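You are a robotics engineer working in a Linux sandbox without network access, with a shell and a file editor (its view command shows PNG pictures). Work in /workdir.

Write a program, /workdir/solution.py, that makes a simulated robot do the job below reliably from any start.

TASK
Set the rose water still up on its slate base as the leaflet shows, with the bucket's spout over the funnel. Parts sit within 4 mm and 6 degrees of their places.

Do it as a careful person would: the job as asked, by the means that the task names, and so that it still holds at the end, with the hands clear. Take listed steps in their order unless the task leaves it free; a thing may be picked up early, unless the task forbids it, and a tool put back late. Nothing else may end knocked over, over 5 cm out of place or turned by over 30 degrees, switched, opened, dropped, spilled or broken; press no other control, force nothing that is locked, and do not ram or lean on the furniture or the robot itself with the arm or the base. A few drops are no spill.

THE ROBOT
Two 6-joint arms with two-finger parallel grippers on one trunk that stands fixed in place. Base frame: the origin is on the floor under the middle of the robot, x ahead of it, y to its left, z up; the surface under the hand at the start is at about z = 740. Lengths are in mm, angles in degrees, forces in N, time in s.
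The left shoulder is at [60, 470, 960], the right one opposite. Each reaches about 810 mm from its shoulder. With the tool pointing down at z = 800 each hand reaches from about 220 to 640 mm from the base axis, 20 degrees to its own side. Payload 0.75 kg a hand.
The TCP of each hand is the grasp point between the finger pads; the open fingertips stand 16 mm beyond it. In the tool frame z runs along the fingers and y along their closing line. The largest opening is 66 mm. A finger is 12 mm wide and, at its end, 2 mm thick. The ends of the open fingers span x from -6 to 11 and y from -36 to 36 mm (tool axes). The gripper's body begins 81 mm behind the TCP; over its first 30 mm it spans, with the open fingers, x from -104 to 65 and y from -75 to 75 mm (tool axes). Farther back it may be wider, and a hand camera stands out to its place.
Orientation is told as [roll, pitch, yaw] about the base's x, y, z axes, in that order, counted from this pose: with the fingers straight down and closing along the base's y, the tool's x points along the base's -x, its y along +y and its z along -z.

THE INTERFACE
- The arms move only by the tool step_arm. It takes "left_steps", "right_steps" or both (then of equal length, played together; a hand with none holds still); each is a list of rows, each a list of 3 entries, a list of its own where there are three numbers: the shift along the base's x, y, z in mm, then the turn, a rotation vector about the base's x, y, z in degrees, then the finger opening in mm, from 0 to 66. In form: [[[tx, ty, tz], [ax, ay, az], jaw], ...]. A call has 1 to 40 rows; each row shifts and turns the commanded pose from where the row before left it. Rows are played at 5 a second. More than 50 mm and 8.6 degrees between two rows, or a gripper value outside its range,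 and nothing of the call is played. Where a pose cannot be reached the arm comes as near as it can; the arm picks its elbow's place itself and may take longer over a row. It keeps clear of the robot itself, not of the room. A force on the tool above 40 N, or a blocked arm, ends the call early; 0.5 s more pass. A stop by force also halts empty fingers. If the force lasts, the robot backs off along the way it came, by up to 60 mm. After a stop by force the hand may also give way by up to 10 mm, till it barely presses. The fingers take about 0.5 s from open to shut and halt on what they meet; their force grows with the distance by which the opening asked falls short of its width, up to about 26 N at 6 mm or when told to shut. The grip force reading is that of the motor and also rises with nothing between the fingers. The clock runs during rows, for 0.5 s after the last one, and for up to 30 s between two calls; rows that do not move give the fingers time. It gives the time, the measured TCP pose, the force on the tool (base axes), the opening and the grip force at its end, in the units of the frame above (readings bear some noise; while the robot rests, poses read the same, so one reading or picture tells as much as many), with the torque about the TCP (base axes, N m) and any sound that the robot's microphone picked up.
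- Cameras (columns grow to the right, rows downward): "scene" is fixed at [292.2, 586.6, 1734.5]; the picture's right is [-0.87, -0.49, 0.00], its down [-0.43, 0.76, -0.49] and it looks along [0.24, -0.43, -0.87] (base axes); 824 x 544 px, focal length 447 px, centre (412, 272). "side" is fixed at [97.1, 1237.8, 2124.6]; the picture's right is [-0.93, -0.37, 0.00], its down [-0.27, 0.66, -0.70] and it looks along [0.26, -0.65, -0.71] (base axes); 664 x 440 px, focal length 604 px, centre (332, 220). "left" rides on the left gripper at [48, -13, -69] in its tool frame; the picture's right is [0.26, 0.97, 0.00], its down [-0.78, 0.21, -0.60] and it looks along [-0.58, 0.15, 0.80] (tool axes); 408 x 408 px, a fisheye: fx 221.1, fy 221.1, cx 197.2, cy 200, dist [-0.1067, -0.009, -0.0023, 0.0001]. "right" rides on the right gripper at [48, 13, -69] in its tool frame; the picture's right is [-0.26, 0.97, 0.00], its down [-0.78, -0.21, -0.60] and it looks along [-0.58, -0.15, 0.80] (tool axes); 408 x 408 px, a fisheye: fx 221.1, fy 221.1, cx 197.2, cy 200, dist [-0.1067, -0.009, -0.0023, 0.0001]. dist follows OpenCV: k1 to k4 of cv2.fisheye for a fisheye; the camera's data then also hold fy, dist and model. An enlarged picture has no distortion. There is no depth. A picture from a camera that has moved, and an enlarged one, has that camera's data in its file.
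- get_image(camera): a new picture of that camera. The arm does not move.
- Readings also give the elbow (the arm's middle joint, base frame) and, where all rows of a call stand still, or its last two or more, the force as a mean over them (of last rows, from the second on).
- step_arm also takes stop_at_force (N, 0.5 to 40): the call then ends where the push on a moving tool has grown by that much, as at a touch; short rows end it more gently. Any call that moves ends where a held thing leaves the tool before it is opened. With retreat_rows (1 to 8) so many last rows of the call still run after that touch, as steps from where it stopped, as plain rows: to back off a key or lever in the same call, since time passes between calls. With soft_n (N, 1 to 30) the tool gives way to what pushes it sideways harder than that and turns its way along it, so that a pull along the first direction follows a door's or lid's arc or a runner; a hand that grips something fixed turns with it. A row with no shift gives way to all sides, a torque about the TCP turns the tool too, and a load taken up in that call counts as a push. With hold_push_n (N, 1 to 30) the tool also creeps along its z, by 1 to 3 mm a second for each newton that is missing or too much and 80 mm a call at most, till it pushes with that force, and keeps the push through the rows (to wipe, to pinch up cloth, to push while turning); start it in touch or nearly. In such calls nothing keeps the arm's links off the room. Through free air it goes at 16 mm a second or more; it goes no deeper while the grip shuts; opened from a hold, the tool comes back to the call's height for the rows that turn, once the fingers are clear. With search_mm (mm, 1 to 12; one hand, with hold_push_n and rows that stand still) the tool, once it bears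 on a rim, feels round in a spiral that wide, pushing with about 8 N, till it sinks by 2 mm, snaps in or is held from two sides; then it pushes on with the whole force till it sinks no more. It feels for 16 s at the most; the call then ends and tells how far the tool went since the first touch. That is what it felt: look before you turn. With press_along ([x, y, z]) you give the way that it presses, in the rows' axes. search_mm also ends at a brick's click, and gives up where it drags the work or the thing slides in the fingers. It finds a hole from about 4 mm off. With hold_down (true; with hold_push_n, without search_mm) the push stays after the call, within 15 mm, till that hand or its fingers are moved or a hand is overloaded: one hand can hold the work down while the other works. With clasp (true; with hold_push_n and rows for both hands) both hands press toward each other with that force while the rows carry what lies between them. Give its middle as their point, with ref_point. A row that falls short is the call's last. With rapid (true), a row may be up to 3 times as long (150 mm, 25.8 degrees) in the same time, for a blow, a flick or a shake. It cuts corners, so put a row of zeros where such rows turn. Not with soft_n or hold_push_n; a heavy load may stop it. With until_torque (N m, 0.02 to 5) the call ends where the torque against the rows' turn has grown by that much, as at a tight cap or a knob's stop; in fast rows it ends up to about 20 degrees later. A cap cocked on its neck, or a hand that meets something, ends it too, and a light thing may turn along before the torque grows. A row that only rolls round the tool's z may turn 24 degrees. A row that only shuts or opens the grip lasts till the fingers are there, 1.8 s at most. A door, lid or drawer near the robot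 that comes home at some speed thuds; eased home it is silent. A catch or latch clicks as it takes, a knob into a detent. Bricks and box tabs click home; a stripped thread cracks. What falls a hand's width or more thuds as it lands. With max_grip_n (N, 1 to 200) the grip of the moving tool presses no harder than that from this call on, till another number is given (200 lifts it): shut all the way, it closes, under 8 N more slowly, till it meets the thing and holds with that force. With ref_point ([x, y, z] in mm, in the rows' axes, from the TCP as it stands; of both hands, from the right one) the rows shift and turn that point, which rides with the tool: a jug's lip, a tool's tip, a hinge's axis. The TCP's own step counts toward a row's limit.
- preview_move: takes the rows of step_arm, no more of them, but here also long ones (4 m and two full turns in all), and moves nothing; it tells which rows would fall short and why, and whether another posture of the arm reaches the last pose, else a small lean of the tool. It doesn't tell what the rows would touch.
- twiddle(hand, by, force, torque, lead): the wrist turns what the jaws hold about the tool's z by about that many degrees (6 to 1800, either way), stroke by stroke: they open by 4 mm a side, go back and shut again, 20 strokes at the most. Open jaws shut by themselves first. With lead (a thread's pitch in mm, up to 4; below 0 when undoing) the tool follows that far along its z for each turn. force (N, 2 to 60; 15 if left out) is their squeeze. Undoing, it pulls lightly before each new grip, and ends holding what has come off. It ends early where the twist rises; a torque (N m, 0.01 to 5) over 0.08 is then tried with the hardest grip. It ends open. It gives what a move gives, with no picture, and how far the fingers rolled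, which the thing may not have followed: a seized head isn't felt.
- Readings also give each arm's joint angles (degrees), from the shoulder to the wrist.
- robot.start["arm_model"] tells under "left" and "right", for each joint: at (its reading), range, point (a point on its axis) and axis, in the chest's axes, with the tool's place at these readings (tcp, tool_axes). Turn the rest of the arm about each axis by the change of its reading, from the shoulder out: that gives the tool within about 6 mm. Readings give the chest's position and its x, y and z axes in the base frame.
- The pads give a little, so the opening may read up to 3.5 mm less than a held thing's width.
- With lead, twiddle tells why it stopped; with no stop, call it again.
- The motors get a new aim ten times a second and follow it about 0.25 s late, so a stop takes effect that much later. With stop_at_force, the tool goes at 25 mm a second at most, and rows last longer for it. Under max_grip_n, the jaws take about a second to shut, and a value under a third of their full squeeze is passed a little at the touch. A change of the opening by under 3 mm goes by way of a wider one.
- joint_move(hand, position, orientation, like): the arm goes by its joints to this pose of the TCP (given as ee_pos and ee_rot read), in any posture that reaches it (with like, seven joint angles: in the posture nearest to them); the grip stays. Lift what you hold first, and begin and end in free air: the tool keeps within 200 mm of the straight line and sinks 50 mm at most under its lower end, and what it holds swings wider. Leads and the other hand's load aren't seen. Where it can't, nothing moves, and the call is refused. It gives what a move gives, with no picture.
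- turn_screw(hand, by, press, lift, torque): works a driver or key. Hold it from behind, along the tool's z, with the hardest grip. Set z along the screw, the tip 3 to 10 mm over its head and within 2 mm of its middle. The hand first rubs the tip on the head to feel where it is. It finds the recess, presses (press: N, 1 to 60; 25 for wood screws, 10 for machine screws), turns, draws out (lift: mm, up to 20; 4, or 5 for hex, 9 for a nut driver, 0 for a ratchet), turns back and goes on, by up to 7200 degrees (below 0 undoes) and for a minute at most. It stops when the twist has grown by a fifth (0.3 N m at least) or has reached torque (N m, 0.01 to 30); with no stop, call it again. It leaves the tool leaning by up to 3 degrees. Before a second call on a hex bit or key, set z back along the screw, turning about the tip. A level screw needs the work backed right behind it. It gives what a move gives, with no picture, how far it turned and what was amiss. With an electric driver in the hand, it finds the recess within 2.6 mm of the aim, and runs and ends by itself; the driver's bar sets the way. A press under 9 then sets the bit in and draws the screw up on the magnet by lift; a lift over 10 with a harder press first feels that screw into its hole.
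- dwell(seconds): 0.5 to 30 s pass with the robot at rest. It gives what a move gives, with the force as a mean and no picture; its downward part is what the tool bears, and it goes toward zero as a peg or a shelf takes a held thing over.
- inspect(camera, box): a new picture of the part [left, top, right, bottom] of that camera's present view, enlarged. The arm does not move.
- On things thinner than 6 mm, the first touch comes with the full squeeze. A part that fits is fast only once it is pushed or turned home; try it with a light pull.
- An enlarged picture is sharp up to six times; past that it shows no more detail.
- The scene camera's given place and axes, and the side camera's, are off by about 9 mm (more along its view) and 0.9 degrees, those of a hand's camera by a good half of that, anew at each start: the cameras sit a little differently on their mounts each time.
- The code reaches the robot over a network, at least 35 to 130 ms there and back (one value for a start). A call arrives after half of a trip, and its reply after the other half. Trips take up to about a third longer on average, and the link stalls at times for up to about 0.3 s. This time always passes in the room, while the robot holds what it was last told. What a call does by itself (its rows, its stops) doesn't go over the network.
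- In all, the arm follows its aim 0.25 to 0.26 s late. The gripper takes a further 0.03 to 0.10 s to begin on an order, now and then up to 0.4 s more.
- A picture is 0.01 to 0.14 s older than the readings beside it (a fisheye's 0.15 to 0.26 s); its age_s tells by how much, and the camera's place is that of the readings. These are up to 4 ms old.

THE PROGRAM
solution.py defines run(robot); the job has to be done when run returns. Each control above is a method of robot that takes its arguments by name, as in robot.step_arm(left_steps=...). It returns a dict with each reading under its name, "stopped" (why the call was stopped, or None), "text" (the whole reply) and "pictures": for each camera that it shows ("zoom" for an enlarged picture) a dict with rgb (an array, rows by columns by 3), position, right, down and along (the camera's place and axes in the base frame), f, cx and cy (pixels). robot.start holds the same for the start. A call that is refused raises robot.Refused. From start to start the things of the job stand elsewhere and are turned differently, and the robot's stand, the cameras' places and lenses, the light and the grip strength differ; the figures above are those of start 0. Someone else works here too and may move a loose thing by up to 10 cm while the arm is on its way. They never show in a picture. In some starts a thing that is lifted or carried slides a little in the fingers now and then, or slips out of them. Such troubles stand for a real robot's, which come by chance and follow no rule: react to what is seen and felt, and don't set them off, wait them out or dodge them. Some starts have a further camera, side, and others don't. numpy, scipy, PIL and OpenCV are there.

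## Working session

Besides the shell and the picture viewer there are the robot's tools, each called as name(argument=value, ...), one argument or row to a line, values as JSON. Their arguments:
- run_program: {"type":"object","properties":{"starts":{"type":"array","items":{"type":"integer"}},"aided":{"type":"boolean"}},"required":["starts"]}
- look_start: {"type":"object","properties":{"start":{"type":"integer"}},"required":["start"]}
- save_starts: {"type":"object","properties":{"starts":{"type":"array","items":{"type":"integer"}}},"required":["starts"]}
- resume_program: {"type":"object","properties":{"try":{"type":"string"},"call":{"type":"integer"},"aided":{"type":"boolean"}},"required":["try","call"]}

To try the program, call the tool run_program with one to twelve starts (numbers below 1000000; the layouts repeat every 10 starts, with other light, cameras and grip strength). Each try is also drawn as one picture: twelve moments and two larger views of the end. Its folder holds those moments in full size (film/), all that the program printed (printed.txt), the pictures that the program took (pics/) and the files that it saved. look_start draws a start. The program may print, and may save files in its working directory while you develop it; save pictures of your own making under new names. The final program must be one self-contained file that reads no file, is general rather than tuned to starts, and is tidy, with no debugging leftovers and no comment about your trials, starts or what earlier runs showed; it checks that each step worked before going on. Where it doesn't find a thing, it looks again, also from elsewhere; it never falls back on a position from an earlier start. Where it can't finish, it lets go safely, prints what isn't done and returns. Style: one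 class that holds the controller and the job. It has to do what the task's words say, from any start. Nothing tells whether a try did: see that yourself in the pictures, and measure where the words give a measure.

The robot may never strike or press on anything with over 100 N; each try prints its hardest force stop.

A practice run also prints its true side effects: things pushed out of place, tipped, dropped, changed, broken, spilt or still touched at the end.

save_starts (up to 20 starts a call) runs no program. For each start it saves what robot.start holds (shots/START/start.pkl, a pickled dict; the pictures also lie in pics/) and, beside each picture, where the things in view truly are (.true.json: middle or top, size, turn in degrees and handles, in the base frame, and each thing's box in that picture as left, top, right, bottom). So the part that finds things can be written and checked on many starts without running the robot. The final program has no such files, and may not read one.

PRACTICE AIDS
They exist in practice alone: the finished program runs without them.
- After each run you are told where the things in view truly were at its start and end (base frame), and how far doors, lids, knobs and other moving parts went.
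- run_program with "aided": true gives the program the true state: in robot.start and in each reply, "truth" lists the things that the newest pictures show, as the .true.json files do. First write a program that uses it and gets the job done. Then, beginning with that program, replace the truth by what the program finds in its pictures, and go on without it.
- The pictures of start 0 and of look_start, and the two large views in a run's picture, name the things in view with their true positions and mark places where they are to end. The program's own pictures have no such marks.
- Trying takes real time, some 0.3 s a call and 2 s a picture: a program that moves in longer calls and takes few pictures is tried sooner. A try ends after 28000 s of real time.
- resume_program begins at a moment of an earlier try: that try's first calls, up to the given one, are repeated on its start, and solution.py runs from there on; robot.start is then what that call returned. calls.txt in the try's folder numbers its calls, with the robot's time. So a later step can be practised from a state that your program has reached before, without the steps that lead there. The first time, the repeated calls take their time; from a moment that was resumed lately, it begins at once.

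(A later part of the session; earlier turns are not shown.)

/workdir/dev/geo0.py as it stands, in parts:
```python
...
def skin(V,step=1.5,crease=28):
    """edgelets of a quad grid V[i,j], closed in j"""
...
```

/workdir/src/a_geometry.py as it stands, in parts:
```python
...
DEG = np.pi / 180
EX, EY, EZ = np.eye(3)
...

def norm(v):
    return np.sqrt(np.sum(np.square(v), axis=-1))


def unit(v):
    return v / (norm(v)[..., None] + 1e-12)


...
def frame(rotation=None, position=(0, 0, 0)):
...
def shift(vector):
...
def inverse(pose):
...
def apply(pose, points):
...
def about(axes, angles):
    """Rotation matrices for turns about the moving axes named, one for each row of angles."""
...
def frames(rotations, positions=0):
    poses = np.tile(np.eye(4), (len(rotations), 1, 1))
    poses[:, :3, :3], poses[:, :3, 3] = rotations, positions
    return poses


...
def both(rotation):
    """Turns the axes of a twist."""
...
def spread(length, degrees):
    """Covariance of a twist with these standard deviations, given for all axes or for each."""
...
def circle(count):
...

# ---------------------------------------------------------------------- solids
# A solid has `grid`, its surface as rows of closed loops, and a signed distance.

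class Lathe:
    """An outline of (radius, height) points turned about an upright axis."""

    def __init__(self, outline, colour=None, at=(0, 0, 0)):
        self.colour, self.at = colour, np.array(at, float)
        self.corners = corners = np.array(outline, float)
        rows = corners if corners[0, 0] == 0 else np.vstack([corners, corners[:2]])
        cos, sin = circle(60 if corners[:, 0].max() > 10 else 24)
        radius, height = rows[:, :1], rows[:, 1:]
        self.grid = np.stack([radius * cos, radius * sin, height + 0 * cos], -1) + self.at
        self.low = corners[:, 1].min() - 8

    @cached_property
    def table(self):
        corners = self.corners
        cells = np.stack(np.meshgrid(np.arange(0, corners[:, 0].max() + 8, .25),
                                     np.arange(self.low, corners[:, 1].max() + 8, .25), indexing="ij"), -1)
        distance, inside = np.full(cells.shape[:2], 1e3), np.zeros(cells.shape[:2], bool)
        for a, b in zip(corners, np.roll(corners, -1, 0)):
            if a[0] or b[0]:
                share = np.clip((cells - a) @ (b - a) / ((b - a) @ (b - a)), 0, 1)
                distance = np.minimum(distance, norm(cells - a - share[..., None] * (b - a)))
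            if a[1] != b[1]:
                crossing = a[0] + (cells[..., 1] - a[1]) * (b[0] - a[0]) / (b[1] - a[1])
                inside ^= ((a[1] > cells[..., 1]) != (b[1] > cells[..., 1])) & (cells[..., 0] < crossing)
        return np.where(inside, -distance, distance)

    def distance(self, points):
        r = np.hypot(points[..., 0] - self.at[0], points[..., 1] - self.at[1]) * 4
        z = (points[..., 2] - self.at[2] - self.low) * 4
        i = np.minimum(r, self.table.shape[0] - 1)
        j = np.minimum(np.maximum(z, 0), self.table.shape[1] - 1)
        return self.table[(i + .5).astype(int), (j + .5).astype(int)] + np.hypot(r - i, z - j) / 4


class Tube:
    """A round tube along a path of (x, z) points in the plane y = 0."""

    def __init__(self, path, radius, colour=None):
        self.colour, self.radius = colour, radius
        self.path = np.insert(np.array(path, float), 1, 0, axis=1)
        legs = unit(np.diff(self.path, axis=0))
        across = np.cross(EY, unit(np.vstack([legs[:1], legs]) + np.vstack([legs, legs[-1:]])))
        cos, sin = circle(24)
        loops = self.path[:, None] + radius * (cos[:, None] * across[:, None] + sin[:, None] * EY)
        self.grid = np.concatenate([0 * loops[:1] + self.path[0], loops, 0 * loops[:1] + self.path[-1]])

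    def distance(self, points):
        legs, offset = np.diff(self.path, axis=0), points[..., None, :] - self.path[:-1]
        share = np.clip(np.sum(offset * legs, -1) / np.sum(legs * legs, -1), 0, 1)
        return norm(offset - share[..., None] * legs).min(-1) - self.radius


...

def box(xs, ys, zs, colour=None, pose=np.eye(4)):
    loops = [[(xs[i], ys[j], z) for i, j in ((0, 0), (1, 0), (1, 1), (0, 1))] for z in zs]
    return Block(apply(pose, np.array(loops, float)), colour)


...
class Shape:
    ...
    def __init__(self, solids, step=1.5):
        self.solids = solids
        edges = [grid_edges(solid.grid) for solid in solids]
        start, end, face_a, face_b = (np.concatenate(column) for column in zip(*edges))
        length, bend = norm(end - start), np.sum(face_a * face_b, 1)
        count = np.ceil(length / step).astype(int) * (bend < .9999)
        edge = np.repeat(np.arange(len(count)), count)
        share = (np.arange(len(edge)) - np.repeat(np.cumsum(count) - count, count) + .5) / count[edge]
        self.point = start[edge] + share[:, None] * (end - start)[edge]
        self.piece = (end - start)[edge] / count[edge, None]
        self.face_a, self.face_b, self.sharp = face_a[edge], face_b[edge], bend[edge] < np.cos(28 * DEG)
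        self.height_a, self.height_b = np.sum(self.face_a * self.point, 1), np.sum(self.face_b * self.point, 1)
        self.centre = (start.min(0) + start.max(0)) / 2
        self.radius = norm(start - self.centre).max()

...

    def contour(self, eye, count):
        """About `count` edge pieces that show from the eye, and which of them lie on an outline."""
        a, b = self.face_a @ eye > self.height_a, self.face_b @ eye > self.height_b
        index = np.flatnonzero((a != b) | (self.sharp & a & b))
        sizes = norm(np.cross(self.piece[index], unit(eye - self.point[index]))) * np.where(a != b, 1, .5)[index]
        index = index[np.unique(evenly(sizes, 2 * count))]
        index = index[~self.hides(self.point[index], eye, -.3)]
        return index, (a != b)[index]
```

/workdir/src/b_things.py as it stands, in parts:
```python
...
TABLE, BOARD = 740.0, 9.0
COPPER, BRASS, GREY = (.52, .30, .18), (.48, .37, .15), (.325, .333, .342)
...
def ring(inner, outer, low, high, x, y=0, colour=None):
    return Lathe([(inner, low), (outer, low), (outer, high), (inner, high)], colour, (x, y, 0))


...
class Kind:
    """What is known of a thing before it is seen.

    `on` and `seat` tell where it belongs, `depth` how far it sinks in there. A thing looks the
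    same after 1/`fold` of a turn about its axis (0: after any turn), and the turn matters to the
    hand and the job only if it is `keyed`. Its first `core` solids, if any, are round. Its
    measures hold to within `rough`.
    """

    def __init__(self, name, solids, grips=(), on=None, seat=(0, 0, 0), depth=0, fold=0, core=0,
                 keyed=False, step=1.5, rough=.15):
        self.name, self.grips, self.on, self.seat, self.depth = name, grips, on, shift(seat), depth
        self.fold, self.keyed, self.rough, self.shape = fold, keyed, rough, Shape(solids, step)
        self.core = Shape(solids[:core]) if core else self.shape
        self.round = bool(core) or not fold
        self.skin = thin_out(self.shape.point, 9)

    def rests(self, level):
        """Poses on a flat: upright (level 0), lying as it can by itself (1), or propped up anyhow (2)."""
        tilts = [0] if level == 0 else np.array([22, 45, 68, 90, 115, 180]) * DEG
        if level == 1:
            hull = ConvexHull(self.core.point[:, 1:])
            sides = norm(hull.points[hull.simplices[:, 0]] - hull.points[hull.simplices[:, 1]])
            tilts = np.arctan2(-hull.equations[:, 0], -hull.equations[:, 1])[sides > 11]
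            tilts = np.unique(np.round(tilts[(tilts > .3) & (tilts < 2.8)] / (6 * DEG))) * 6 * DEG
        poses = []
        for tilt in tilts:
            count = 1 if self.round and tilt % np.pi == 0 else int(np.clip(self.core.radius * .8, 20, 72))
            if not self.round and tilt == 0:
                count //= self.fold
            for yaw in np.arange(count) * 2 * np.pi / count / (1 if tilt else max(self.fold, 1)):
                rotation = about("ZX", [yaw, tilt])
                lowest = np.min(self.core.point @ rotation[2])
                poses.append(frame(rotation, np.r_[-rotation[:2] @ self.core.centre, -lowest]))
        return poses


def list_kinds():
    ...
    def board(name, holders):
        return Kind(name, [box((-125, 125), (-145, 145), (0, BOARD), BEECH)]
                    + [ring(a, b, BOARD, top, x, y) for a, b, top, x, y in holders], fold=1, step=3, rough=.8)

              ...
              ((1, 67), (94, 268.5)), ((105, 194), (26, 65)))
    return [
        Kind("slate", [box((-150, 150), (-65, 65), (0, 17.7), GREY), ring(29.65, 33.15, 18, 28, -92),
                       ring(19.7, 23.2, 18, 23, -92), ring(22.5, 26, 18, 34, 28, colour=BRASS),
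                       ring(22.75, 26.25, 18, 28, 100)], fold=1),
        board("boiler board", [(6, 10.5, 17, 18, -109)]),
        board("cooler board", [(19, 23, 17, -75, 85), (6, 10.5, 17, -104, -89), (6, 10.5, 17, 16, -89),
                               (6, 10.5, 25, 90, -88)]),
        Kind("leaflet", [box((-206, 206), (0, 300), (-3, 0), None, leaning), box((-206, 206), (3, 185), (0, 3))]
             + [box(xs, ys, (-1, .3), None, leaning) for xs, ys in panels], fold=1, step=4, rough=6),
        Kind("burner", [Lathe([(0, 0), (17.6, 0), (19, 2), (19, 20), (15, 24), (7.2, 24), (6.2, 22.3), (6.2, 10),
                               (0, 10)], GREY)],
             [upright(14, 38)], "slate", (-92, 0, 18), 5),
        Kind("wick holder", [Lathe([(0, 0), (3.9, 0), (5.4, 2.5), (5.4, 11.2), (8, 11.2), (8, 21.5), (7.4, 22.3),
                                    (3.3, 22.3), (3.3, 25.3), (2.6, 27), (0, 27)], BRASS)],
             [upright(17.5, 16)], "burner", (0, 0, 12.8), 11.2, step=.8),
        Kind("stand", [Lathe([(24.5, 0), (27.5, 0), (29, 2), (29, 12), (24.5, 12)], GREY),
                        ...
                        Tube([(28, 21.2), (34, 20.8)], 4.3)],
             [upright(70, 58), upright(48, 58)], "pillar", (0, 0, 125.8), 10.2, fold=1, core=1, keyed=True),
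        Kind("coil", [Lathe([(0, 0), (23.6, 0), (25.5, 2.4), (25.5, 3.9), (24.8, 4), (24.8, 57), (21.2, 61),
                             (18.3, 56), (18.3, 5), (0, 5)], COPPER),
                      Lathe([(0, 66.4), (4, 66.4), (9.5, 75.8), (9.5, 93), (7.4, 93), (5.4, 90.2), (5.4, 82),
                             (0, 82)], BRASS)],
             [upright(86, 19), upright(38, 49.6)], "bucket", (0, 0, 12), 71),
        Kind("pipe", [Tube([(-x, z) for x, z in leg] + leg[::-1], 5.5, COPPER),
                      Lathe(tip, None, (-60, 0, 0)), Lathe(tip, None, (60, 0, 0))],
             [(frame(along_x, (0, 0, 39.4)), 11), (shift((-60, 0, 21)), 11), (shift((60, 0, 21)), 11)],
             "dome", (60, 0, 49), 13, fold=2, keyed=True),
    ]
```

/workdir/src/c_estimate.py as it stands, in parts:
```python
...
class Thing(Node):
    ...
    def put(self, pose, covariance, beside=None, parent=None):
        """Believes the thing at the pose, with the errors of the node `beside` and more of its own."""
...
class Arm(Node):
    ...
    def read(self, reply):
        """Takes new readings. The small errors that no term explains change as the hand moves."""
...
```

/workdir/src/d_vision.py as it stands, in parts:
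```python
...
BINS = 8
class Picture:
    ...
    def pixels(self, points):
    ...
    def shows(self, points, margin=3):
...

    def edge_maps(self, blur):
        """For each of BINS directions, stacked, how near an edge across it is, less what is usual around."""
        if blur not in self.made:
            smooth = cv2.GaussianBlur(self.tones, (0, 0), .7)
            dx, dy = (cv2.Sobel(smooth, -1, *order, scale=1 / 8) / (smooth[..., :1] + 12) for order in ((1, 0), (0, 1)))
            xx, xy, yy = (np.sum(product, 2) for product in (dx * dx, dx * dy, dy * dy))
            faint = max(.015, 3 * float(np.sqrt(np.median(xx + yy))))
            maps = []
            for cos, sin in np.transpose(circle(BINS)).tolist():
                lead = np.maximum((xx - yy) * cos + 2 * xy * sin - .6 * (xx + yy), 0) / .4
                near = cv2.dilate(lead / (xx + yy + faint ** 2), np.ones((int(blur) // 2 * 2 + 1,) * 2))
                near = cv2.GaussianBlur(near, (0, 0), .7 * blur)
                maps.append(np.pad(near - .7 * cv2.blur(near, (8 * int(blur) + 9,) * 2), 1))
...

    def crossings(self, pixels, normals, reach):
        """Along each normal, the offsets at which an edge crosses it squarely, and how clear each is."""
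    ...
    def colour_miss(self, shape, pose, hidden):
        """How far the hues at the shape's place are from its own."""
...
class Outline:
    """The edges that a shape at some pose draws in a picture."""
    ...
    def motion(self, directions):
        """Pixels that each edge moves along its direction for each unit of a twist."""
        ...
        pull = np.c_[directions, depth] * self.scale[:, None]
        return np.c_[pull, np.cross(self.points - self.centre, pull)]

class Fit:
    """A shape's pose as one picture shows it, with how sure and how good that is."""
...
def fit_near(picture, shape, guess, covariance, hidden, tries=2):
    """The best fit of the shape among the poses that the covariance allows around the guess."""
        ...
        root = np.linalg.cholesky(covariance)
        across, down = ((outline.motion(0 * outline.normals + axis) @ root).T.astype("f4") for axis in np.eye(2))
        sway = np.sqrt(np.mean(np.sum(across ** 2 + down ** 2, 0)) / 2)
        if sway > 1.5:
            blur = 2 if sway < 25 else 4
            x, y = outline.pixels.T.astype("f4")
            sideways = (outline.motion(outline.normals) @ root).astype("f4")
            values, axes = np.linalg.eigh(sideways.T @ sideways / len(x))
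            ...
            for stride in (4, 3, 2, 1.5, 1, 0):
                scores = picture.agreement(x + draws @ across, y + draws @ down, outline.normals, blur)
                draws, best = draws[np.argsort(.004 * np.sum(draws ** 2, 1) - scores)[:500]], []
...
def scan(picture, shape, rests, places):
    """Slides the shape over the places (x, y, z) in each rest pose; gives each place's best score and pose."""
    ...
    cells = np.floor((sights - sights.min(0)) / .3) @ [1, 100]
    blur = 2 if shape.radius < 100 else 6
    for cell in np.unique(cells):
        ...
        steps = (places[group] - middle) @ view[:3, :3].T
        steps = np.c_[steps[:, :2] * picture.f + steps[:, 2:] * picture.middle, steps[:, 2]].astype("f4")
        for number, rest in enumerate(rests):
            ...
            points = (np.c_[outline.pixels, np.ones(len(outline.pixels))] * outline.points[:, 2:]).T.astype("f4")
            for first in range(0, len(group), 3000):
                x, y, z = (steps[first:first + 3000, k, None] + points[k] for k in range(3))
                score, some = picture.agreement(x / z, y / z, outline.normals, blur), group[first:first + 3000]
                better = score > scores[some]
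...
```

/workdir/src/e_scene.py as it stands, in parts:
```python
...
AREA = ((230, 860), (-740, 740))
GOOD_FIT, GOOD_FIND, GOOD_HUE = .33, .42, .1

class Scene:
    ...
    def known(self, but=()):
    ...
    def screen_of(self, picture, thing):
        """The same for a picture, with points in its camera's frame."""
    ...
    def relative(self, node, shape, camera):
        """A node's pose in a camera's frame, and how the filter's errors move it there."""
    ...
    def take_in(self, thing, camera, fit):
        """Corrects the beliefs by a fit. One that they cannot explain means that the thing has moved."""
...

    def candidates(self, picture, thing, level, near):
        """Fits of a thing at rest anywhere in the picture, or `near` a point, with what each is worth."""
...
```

```bash
cd /workdir/src; export OMP_NUM_THREADS=1 OPENBLAS_NUM_THREADS=1; python - <<'E'
s=open('a_geometry.py').read()
i=s.index('# ---------------------------------------------------------------------- solids');j=s.index('def box(')
s=s[:i]+'''# ---------------------------------------------------------------------- solids
# A solid has `grid`, its surface as rows of closed loops, and a signed distance.

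class Solid:
    def __init__(self, grid, colour):
        self.grid, self.colour = grid, colour
        self.centre = (grid.min((0, 1)) + grid.max((0, 1))) / 2
        self.reach = norm(grid - self.centre).max()

    def cuts(self, points, rays, lengths, margin):
        """Which of the rays from the points come nearer to the solid than the margin."""
        offset = self.centre - points
        middle = np.sum(offset * rays, 1)
        half = np.sqrt(np.maximum((self.reach + margin) ** 2 - np.sum(offset ** 2, 1) + middle ** 2, 0))
        first, last = np.maximum(middle - half, .8), np.minimum(middle + half, lengths)
        found = first < last
        if found.any():
            gone = first[found, None] + (last - first)[found, None] * np.linspace(0, 1, 32) ** 1.3
            x, y, z = ((points[found, k, None] + gone * rays[found, k, None]).astype("f4") for k in range(3))
            found[found] = self.distance(x, y, z).min(1) < margin
        return found


class Plan:
    """Distances from a line through points of a plane, negative inside if it is closed, as a table."""

    def __init__(self, corners, closed):
        self.low = corners.min(0).astype("f4") - 8
        u, v = np.meshgrid(*(np.arange(a, b + 8, .25) for a, b in zip(self.low, corners.max(0))), indexing="ij")
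        cells, distance, inside = np.stack([u, v], -1), np.full(u.shape, 1e3), np.zeros(u.shape, bool)
        for a, b in zip(corners, np.roll(corners, -1, 0) if closed else corners[1:]):
            if a[0] or b[0]:
                share = np.clip((cells - a) @ (b - a) / ((b - a) @ (b - a)), 0, 1)
                distance = np.minimum(distance, norm(cells - a - share[..., None] * (b - a)))
            if closed and a[1] != b[1]:
                inside ^= ((a[1] > v) != (b[1] > v)) & (u < a[0] + (v - a[1]) * (b[0] - a[0]) / (b[1] - a[1]))
        self.table = np.where(inside, -distance, distance).astype("f4")

    def distance(self, u, v):
        (rows, columns), u, v = self.table.shape, (u - self.low[0]) * 4, (v - self.low[1]) * 4
        i, j = np.minimum(np.maximum(u, 0), rows - 1), np.minimum(np.maximum(v, 0), columns - 1)
        beyond = np.sqrt((u - i) ** 2 + (v - j) ** 2) / 4
        return self.table.take((i + .5).astype("i4") * columns + (j + .5).astype("i4")) + beyond


class Lathe(Solid):
    """An outline of (radius, height) points turned about an upright axis at x, y."""

    def __init__(self, outline, colour=None, x=0.0, y=0.0):
        corners = np.array(outline, float)
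        rows = corners if corners[0, 0] == 0 else np.vstack([corners, corners[:2]])
        cos, sin = circle(60 if corners[:, 0].max() > 10 else 24)
        super().__init__(np.stack([x + rows[:, :1] * cos, y + rows[:, :1] * sin, rows[:, 1:] + 0 * cos], -1), colour)
        self.x, self.y, self.plan = x, y, Plan(corners, True)

    def distance(self, x, y, z):
        return self.plan.distance(np.sqrt((x - self.x) ** 2 + (y - self.y) ** 2), z)


class Tube(Solid):
    """A round tube along a path of (x, z) points in the plane y = 0."""

    def __init__(self, path, radius, colour=None):
        self.radius, self.plan = radius, Plan(np.array(path, float), False)
        path = np.insert(np.array(path, float), 1, 0, axis=1)
        legs = unit(np.diff(path, axis=0))
        across = np.cross(EY, unit(np.vstack([legs[:1], legs]) + np.vstack([legs, legs[-1:]])))
        cos, sin = circle(24)
        loops = path[:, None] + radius * (cos[:, None] * across[:, None] + sin[:, None] * EY)
        super().__init__(np.concatenate([0 * loops[:1] + path[0], loops, 0 * loops[:1] + path[-1]]), colour)

    def distance(self, x, y, z):
        return np.sqrt(self.plan.distance(x, z) ** 2 + y ** 2) - self.radius


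class Block(Solid):
    """A convex solid through loops of as many corners each."""

    def __init__(self, loops, colour=None):
        loops = np.array(loops, float)
        if np.cross(loops[0, 1] - loops[0, 0], loops[0, 2] - loops[0, 1]) @ (loops[-1, 0] - loops[0, 0]) < 0:
            loops = loops[:, ::-1]
        caps = 0 * loops + loops.mean(1, keepdims=True)
        super().__init__(np.concatenate([caps[:1], loops, caps[-1:]]), colour)
        planes = np.unique(ConvexHull(loops.reshape(-1, 3)).equations.round(5), axis=0)
        self.normals, self.heights = planes[:, :3], planes[:, 3:]

    def distance(self, x, y, z):
        return (self.normals @ np.array([x, y, z]) + self.heights).max(0)

    def cuts(self, points, rays, lengths, margin):
        rate = self.normals @ rays.T + 1e-9
        meet = (margin - self.normals @ points.T - self.heights) / rate
        return np.where(rate < 0, meet, .8).max(0) < np.where(rate > 0, meet, lengths).min(0)


'''+s[j:]
i=s.index('    def distance(self, points):\n        return np.min');j=s.index('    def contour(')
s=s[:i]+'''    def distance(self, points):
        x, y, z = points.T
        return np.min([solid.distance(x, y, z) for solid in self.solids], axis=0)

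    def hides(self, points, eye, margin):
        """Which of the lines from the points to the eye come nearer to the shape than the margin."""
        rays, lengths = unit(eye - points), norm(eye - points) - 15
        return np.any([solid.cuts(points, rays, lengths, margin) for solid in self.solids], axis=0)

'''+s[j:]
s=s.replace('''def norm(v):
    return np.sqrt(np.sum(np.square(v), axis=-1))
''','''def norm(v):
    return np.sqrt(np.einsum("...i,...i->...", v, v))


def cross(a, b):
    return a[..., [1, 2, 0]] * b[..., [2, 0, 1]] - a[..., [2, 0, 1]] * b[..., [1, 2, 0]]
''').replace('np.cross(','cross(')
s=s.replace('''        self.face_a, self.face_b, self.sharp = face_a[edge], face_b[edge], bend[edge] < np.cos(28 * DEG)
        self.height_a, self.height_b = np.sum(self.face_a * self.point, 1), np.sum(self.face_b * self.point, 1)
''','''        self.faces, self.sharp = np.array([face_a[edge], face_b[edge]], "f4"), bend[edge] < np.cos(28 * DEG)
        self.heights = np.sum(self.faces * self.point, 2).astype("f4")
''').replace('''        a, b = self.face_a @ eye > self.height_a, self.face_b @ eye > self.height_b
''','''        a, b = self.faces @ eye.astype("f4") > self.heights
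''')
open('a_geometry.py','w').write(s)
for f in('b_things.py','c_estimate.py','d_vision.py','e_scene.py'):
    s=open(f).read().replace('np.cross(','cross(');open(f,'w').write(s)
s=open('b_things.py').read()
s=s.replace("colour, (x, y, 0))","colour, x, y)").replace("Lathe(tip, None, (-60, 0, 0)), Lathe(tip, None, (60, 0, 0))","Lathe(tip, x=-60), Lathe(tip, x=60)")
s=s.replace("fold=1, step=3, rough=.8)","fold=1, core=1, step=3, rough=.8)").replace("self.round = bool(core) or not fold","self.round = isinstance(solids[0], Lathe)")
s=s.replace("Its first `core` solids, if any, are round. Its\n    measures","Its first `core` solids, if any, look the same\n    after more turns than that. Its measures")
s=s.replace("box((-206, 206), (0, 300), (-3, 0), None, leaning)","box((-206, 206), (0, 300), (-3, 0), GREY, leaning)")
i=s.index('        poses = []\n')
j=s.index('        return poses\n')
s=s[:i]+'''        poses = []
        for tilt in tilts:
            same = 2 if tilt == 0 and (self.fold == 2 or self.core is not self.shape) else 1
            step = np.clip(10 / self.core.radius, 6 * DEG, 20 * DEG) if tilt % np.pi or not self.round else np.inf
            for yaw in np.linspace(0, 2 * np.pi / same, max(1, int(2 * np.pi / same / step)), endpoint=False):
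                rotation = about("ZX", [yaw, tilt])
                lowest = np.min(self.core.point @ rotation[2])
                poses.append(frame(rotation, np.r_[-rotation[:2] @ self.core.centre, -lowest]))
'''+s[j:]
s=s.replace('''            hull = ConvexHull(self.core.point[:, 1:])
            sides = norm(hull.points[hull.simplices[:, 0]] - hull.points[hull.simplices[:, 1]])
            tilts = np.arctan2(-hull.equations[:, 0], -hull.equations[:, 1])[sides > 11]
            tilts = np.unique(np.round(tilts[(tilts > .3) & (tilts < 2.8)] / (6 * DEG))) * 6 * DEG
''','''            angles = np.arange(10, 171) * DEG
            heights = np.max((self.core.centre - self.core.point)[:, 1:] @ [np.sin(angles), np.cos(angles)], 0)
            tilts = [angles[k] for k in range(12, len(angles) - 12) if heights[k] <= heights[k - 12:k + 13].min()]
''')
open('b_things.py','w').write(s)
s=open('d_vision.py').read()
i=s.index('    def edge_maps(');j=s.index('    def crossings(')
s=s[:i]+'''    @cached_property
    def edges(self):
        """For each of BINS directions, how clearly each pixel lies on an edge across it, from 0 to 127."""
        smooth = cv2.GaussianBlur(self.tones, (0, 0), .7)
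        dx, dy = (cv2.Sobel(smooth, -1, *order, scale=1 / 8) for order in ((1, 0), (0, 1)))
        light = (smooth[..., 0] + 12) ** -2
        xx, xy, yy = (np.einsum("ijk,ijk->ij", a, b) * light for a, b in ((dx, dx), (dx, dy), (dy, dy)))
        power = xx + yy
        gain = 127 / .4 / (power + max(.015 ** 2, 9 * float(np.median(power[::4, ::4]))))
        return [(np.maximum((xx - yy) * cos + 2 * xy * sin - .6 * power, 0) * gain).astype("u1")
                for cos, sin in np.transpose(circle(BINS)).tolist()]

    def erase(self, mask):
        """Leaves the edges under the mask out of all later searches."""
        self.edges, self.made = [edge * ~mask for edge in self.edges], {}

    def edge_maps(self, blur):
        """For each direction, stacked, how near an edge across it is, less what is usual around."""
        if blur not in self.made:
            maps = []
            for edge in self.edges:
                near = cv2.GaussianBlur(cv2.dilate(edge, np.ones((blur + 1, blur + 1))), (0, 0), .7 * blur)
                usual = cv2.blur(near, (8 * blur + 9,) * 2)
                maps.append(np.pad(cv2.addWeighted(near, 1, usual, -.7, 0, dtype=cv2.CV_8S), 1))
            self.made[blur] = np.vstack(maps)
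        return self.made[blur]

    def agreement(self, x, y, normals, blur):
        """For each column of pixel places, how well edges with these normals, one to a row, are met there."""
        (height, width), maps = self.rgb.shape[:2], self.edge_maps(blur)
        bins = (np.round(np.arctan2(normals[:, 1], normals[:, 0]) / np.pi * BINS) % BINS).astype("i4")
        index = (np.clip(y, -1, height) + 1).astype("i4") * (width + 2) + (np.clip(x, -1, width) + 1).astype("i4")
        return maps.take(index + bins[:, None] * (height + 2) * (width + 2)).sum(0, "i4") / (127 * len(x))

    def busy(self, points, radius):
        """Whether there are edges enough around each point for a thing of this radius."""
        reach = radius * self.f / np.median(points[:, 2])
        total = cv2.boxFilter((np.max(self.edges, 0) > 50).astype("f4"), -1, (int(2 * reach) + 1,) * 2, normalize=False)
        x, y = np.clip(self.pixels(points), 0, self.size - 1).astype(int).T
        return total[y, x] > 8 * reach

'''+s[j:]
s=s.replace('''across, down = ((outline.motion(0 * outline.normals + axis) @ root).T.astype("f4") for axis in np.eye(2))
        sway = np.sqrt(np.mean(np.sum(across ** 2 + down ** 2, 0)) / 2)''','''across, down = ((outline.motion(0 * outline.normals + axis) @ root).astype("f4") for axis in np.eye(2))
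        sway = np.sqrt(np.mean(np.sum(across ** 2 + down ** 2, 1)) / 2)''')
s=s.replace('''            x, y = outline.pixels.T.astype("f4")
''','''            x, y = outline.pixels.T[..., None].astype("f4")
''').replace("picture.agreement(x + draws @ across, y + draws @ down,","picture.agreement(x + across @ draws.T, y + down @ draws.T,")
s=s.replace('''steps[:, 2]].astype("f4")''','''steps[:, 2]].T.astype("f4", "C")''')
s=s.replace('''            for first in range(0, len(group), 3000):
                x, y, z = (steps[first:first + 3000, k, None] + points[k] for k in range(3))
                score, some = picture.agreement(x / z, y / z, outline.normals, blur), group[first:first + 3000]''','''            for first in range(0, len(group), 2000):
                x, y, z = steps[:, None, first:first + 2000] + points[..., None]
                score, some = picture.agreement(x / z, y / z, outline.normals, blur), group[first:first + 2000]''')
s=s.replace("blur = 2 if shape.radius < 100 else 6","blur = 2 if shape.radius < 100 else 4")
open('d_vision.py','w').write(s)
s=open('e_scene.py').read()
i=s.index('    def candidates(')
s=s[:i]+'''    def explain(self, picture):
        """Takes the edges of all that is known out of the picture, so that searches see only the rest."""
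        mask, view = np.zeros(picture.rgb.shape[:2], "u1"), inverse(picture.camera.pose)
        for thing in self.known():
            pose, jacobian = self.relative(thing, thing.shape, picture.camera)
            if not picture.shows(apply(pose, thing.kind.skin)).any():
                continue
            fit = Fit(picture, thing.shape, pose, spread(3, 1), lambda points: points[:, 2] < 0, pose)
            pose = fit.pose if fit.quality > GOOD_FIT else pose
            for solid in thing.shape.solids:
                corners = picture.pixels(apply(pose, solid.grid.reshape(-1, 3)))
                hull = cv2.convexHull(np.clip(corners, -9e3, 9e3).astype("i4"))
                cv2.polylines(mask, [hull], True, 1, 5)
                if solid.colour is None or thing.kind.on or thing.name == "leaflet" or isinstance(solid, Lathe):
                    if not isinstance(solid, Tube):
                        cv2.fillConvexPoly(mask, hull, 1)
        picture.erase(mask > 0)

    def candidates(self, picture, thing, level, near):
        """Fits of a thing at rest anywhere in the picture, or `near` a point, with what each is worth."""
        kind, view = thing.kind, inverse(picture.camera.pose)
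        step, height = (3, TABLE + BOARD / 2) if kind.on else (9, TABLE)
        places = np.stack(np.meshgrid(*(np.arange(*span, step) for span in AREA), [height]), -1).reshape(-1, 3)
        if near is not None:
            places = places[norm(places - near) < 250]
        rests = kind.rests(level)
        middles = apply(view, places + EZ * np.mean([apply(rest, kind.core.centre)[2] for rest in rests or [np.eye(4)]]))
        keep = picture.shows(middles)
        if kind.on and keep.any():
            keep[keep] = picture.busy(middles[keep], kind.core.radius)
        if not keep.any() or not rests:
            return
        places = places[keep]
        scores, best = scan(picture, kind.core, rests, places)
        hidden, top = self.screen_of(picture, thing), scores.max()
        leeway = spread((3, 3, 5), 8) if kind.on else spread((8, 8, .2), (.05, .05, 3))
        doubt = picture.camera.jacobian(places.mean(0))[2:5]
        leeway[2:5, 2:5] += doubt @ self.belief.covariance @ doubt.T
        leeway = both(view[:3, :3]) @ leeway @ both(view[:3, :3]).T
        for _ in range(3):
            peak = np.argmax(scores)
            if scores[peak] < max(.16, .7 * top):
                return
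            self.peak = scores[peak]
            scores[norm(places - places[peak]) < .4 * kind.core.radius] = -1
            rest, detail = shift(places[peak]) @ rests[best[peak]], 0
            if hidden(apply(view @ rest, kind.skin[::4])).mean() > .6:
                continue
            fit = fit_near(picture, kind.core, view @ rest, leeway, hidden, 1)
            if kind.core is not kind.shape and fit.quality > GOOD_FIT:
                detail, spin = best_spin(picture, kind, fit.pose)
                rest, fit = rest @ spin, fit_near(picture, kind.shape, fit.pose @ spin, leeway / 4, hidden, 1)
            if fit.quality > GOOD_FIT and fit.share > .5:
                fit.peak = self.peak
                fit.miss = miss = picture.colour_miss(kind.shape, fit.pose, hidden)
                if miss < GOOD_HUE:
                    worth = (fit.quality - .2 - miss + detail) * np.sqrt(fit.share * min(kind.shape.radius, 50))
                    yield worth, thing, picture, rest, fit

    def discover(self, pictures, things, level, near=None, bar=GOOD_FIND):
        """Searches the pictures for things; the clearest finds come first and keep others off their place."""
        for picture in pictures:
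            self.explain(picture)
        found = [one for picture in pictures for thing in things for one in self.candidates(picture, thing, level, near)]
        for _, thing, picture, rest, fit in sorted(found, key=lambda one: -one[0]):
            pose = picture.camera.pose @ fit.pose
            if thing.known or fit.quality < bar or self.clashes(thing, pose):
                continue
            if any(norm(pose[:3, 3] - place) < 12 for place in thing.refuted):
                continue
            again = Fit(picture, thing.shape, fit.pose, spread(1, 1), self.screen_of(picture, thing), fit.pose)
            if again.quality < bar or again.share < .4:
                continue
            if thing.kind.on:
                lowest = apply(pose, thing.kind.skin)[:, 2].min()
                thing.put(shift(EZ * (TABLE + BOARD / 2 - lowest)) @ pose, spread((40, 40, 6), 15))
            else:
                thing.put(rest, spread((60, 60, .2), (.04, .04, 20)))
            thing.fit = fit
            self.take_in(thing, picture.camera, fit)

    def clashes(self, thing, pose):
        """Whether the thing at this pose would stand in another one."""
        points = apply(pose, thing.kind.skin)
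        for other in self.known([thing]):
            if thing.kind.on and other.kind.on:
                mine = np.mean(other.shape.distance(apply(inverse(other.pose), points)) < 3)
                theirs = np.mean(thing.shape.distance(apply(inverse(pose) @ other.pose, other.kind.skin)) < 3)
                if max(mine, theirs) > .3:
                    return True
            elif not thing.kind.on and not other.kind.on and norm(other.centre - apply(pose, thing.shape.centre)) < 160:
                return True
        return False


def best_spin(picture, kind, pose):
    """The turn about its own axis at which a thing's edges beyond its core are best met, and how well."""
    spins, scores = frames(about("Z", np.arange(0, 360 / kind.fold, 6 if kind.round else 180)[:, None] * DEG)), []
    for spin in spins:
        outline = Outline(picture, kind.shape, pose @ spin, None, 100)
        off = kind.core.distance(apply(inverse(pose @ spin), outline.points)) > 1
        x, y = outline.pixels[off].T[..., None]
        scores.append(off.mean() * picture.agreement(x, y, outline.normals[off], 2)[0] if off.any() else 0)
    return max(scores), spins[np.argmax(scores)]
'''
s=s.replace("GOOD_FIT, GOOD_FIND, GOOD_HUE = .33, .42, .1","GOOD_FIT, GOOD_FIND, GOOD_HUE = .33, .5, .1")
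open('e_scene.py','w').write(s)
E
../dev/build.sh; cd ../dev; python t_prof.py | head -16;python t_prof.py | tail -1
```

```text
        1    0.002    0.002    9.666    9.666 lib.py:1027(discover)
       29    0.115    0.004    9.051    0.312 lib.py:986(candidates)
       18    1.166    0.065    5.325    0.296 lib.py:840(scan)
     1202    0.157    0.000    2.918    0.002 lib.py:765(__init__)
     2085    0.682    0.000    2.570    0.001 lib.py:718(agreement)
       50    0.390    0.008    2.552    0.051 lib.py:813(fit_near)
     1202    0.435    0.000    2.249    0.002 lib.py:279(contour)
       58    0.189    0.003    1.887    0.033 lib.py:784(__init__)
      560    0.001    0.000    1.536    0.003 {built-in method builtins.max}
      100    0.001    0.000    1.535    0.015 lib.py:837(<genexpr>)
     1253    0.062    0.000    1.298    0.001 lib.py:274(hides)
     4342    1.127    0.000    1.127    0.000 {method 'take' of 'numpy.ndarray' objects}
     2119    0.247    0.000    0.920    0.000 lib.py:127(cuts)
      174    0.284    0.002    0.688    0.004 lib.py:732(crossings)
    24466    0.490    0.000    0.490    0.000 {method 'reduce' of 'numpy.ufunc' objects}
[('slate', 59, 0), ('boiler board', 29, 0), ('cooler board', 29, 0), ('leaflet', 59, 59), ('burner', 1, 18), ('wick holder', 1, 18), ('stand', 1, 25), ('pot', 1, 58), ('sieve', 1, 18), ('column', 1, 27), ('basket', 1, 22), ('dome', 1, 23), ('bottle', 1, 31), ('funnel', 1, 19), ('pillar', 1, 45), ('bucket', 1, 31), ('coil', 1, 32), ('pipe', 21, 42)]
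```

```bash
cd /workdir; ls; wc -l src/*
```

```text
dev
pics
runs
shots
solution.py
src
start0
view
  286 src/a_geometry.py
  126 src/b_things.py
  251 src/c_estimate.py
  197 src/d_vision.py
  211 src/e_scene.py
 1071 total
```

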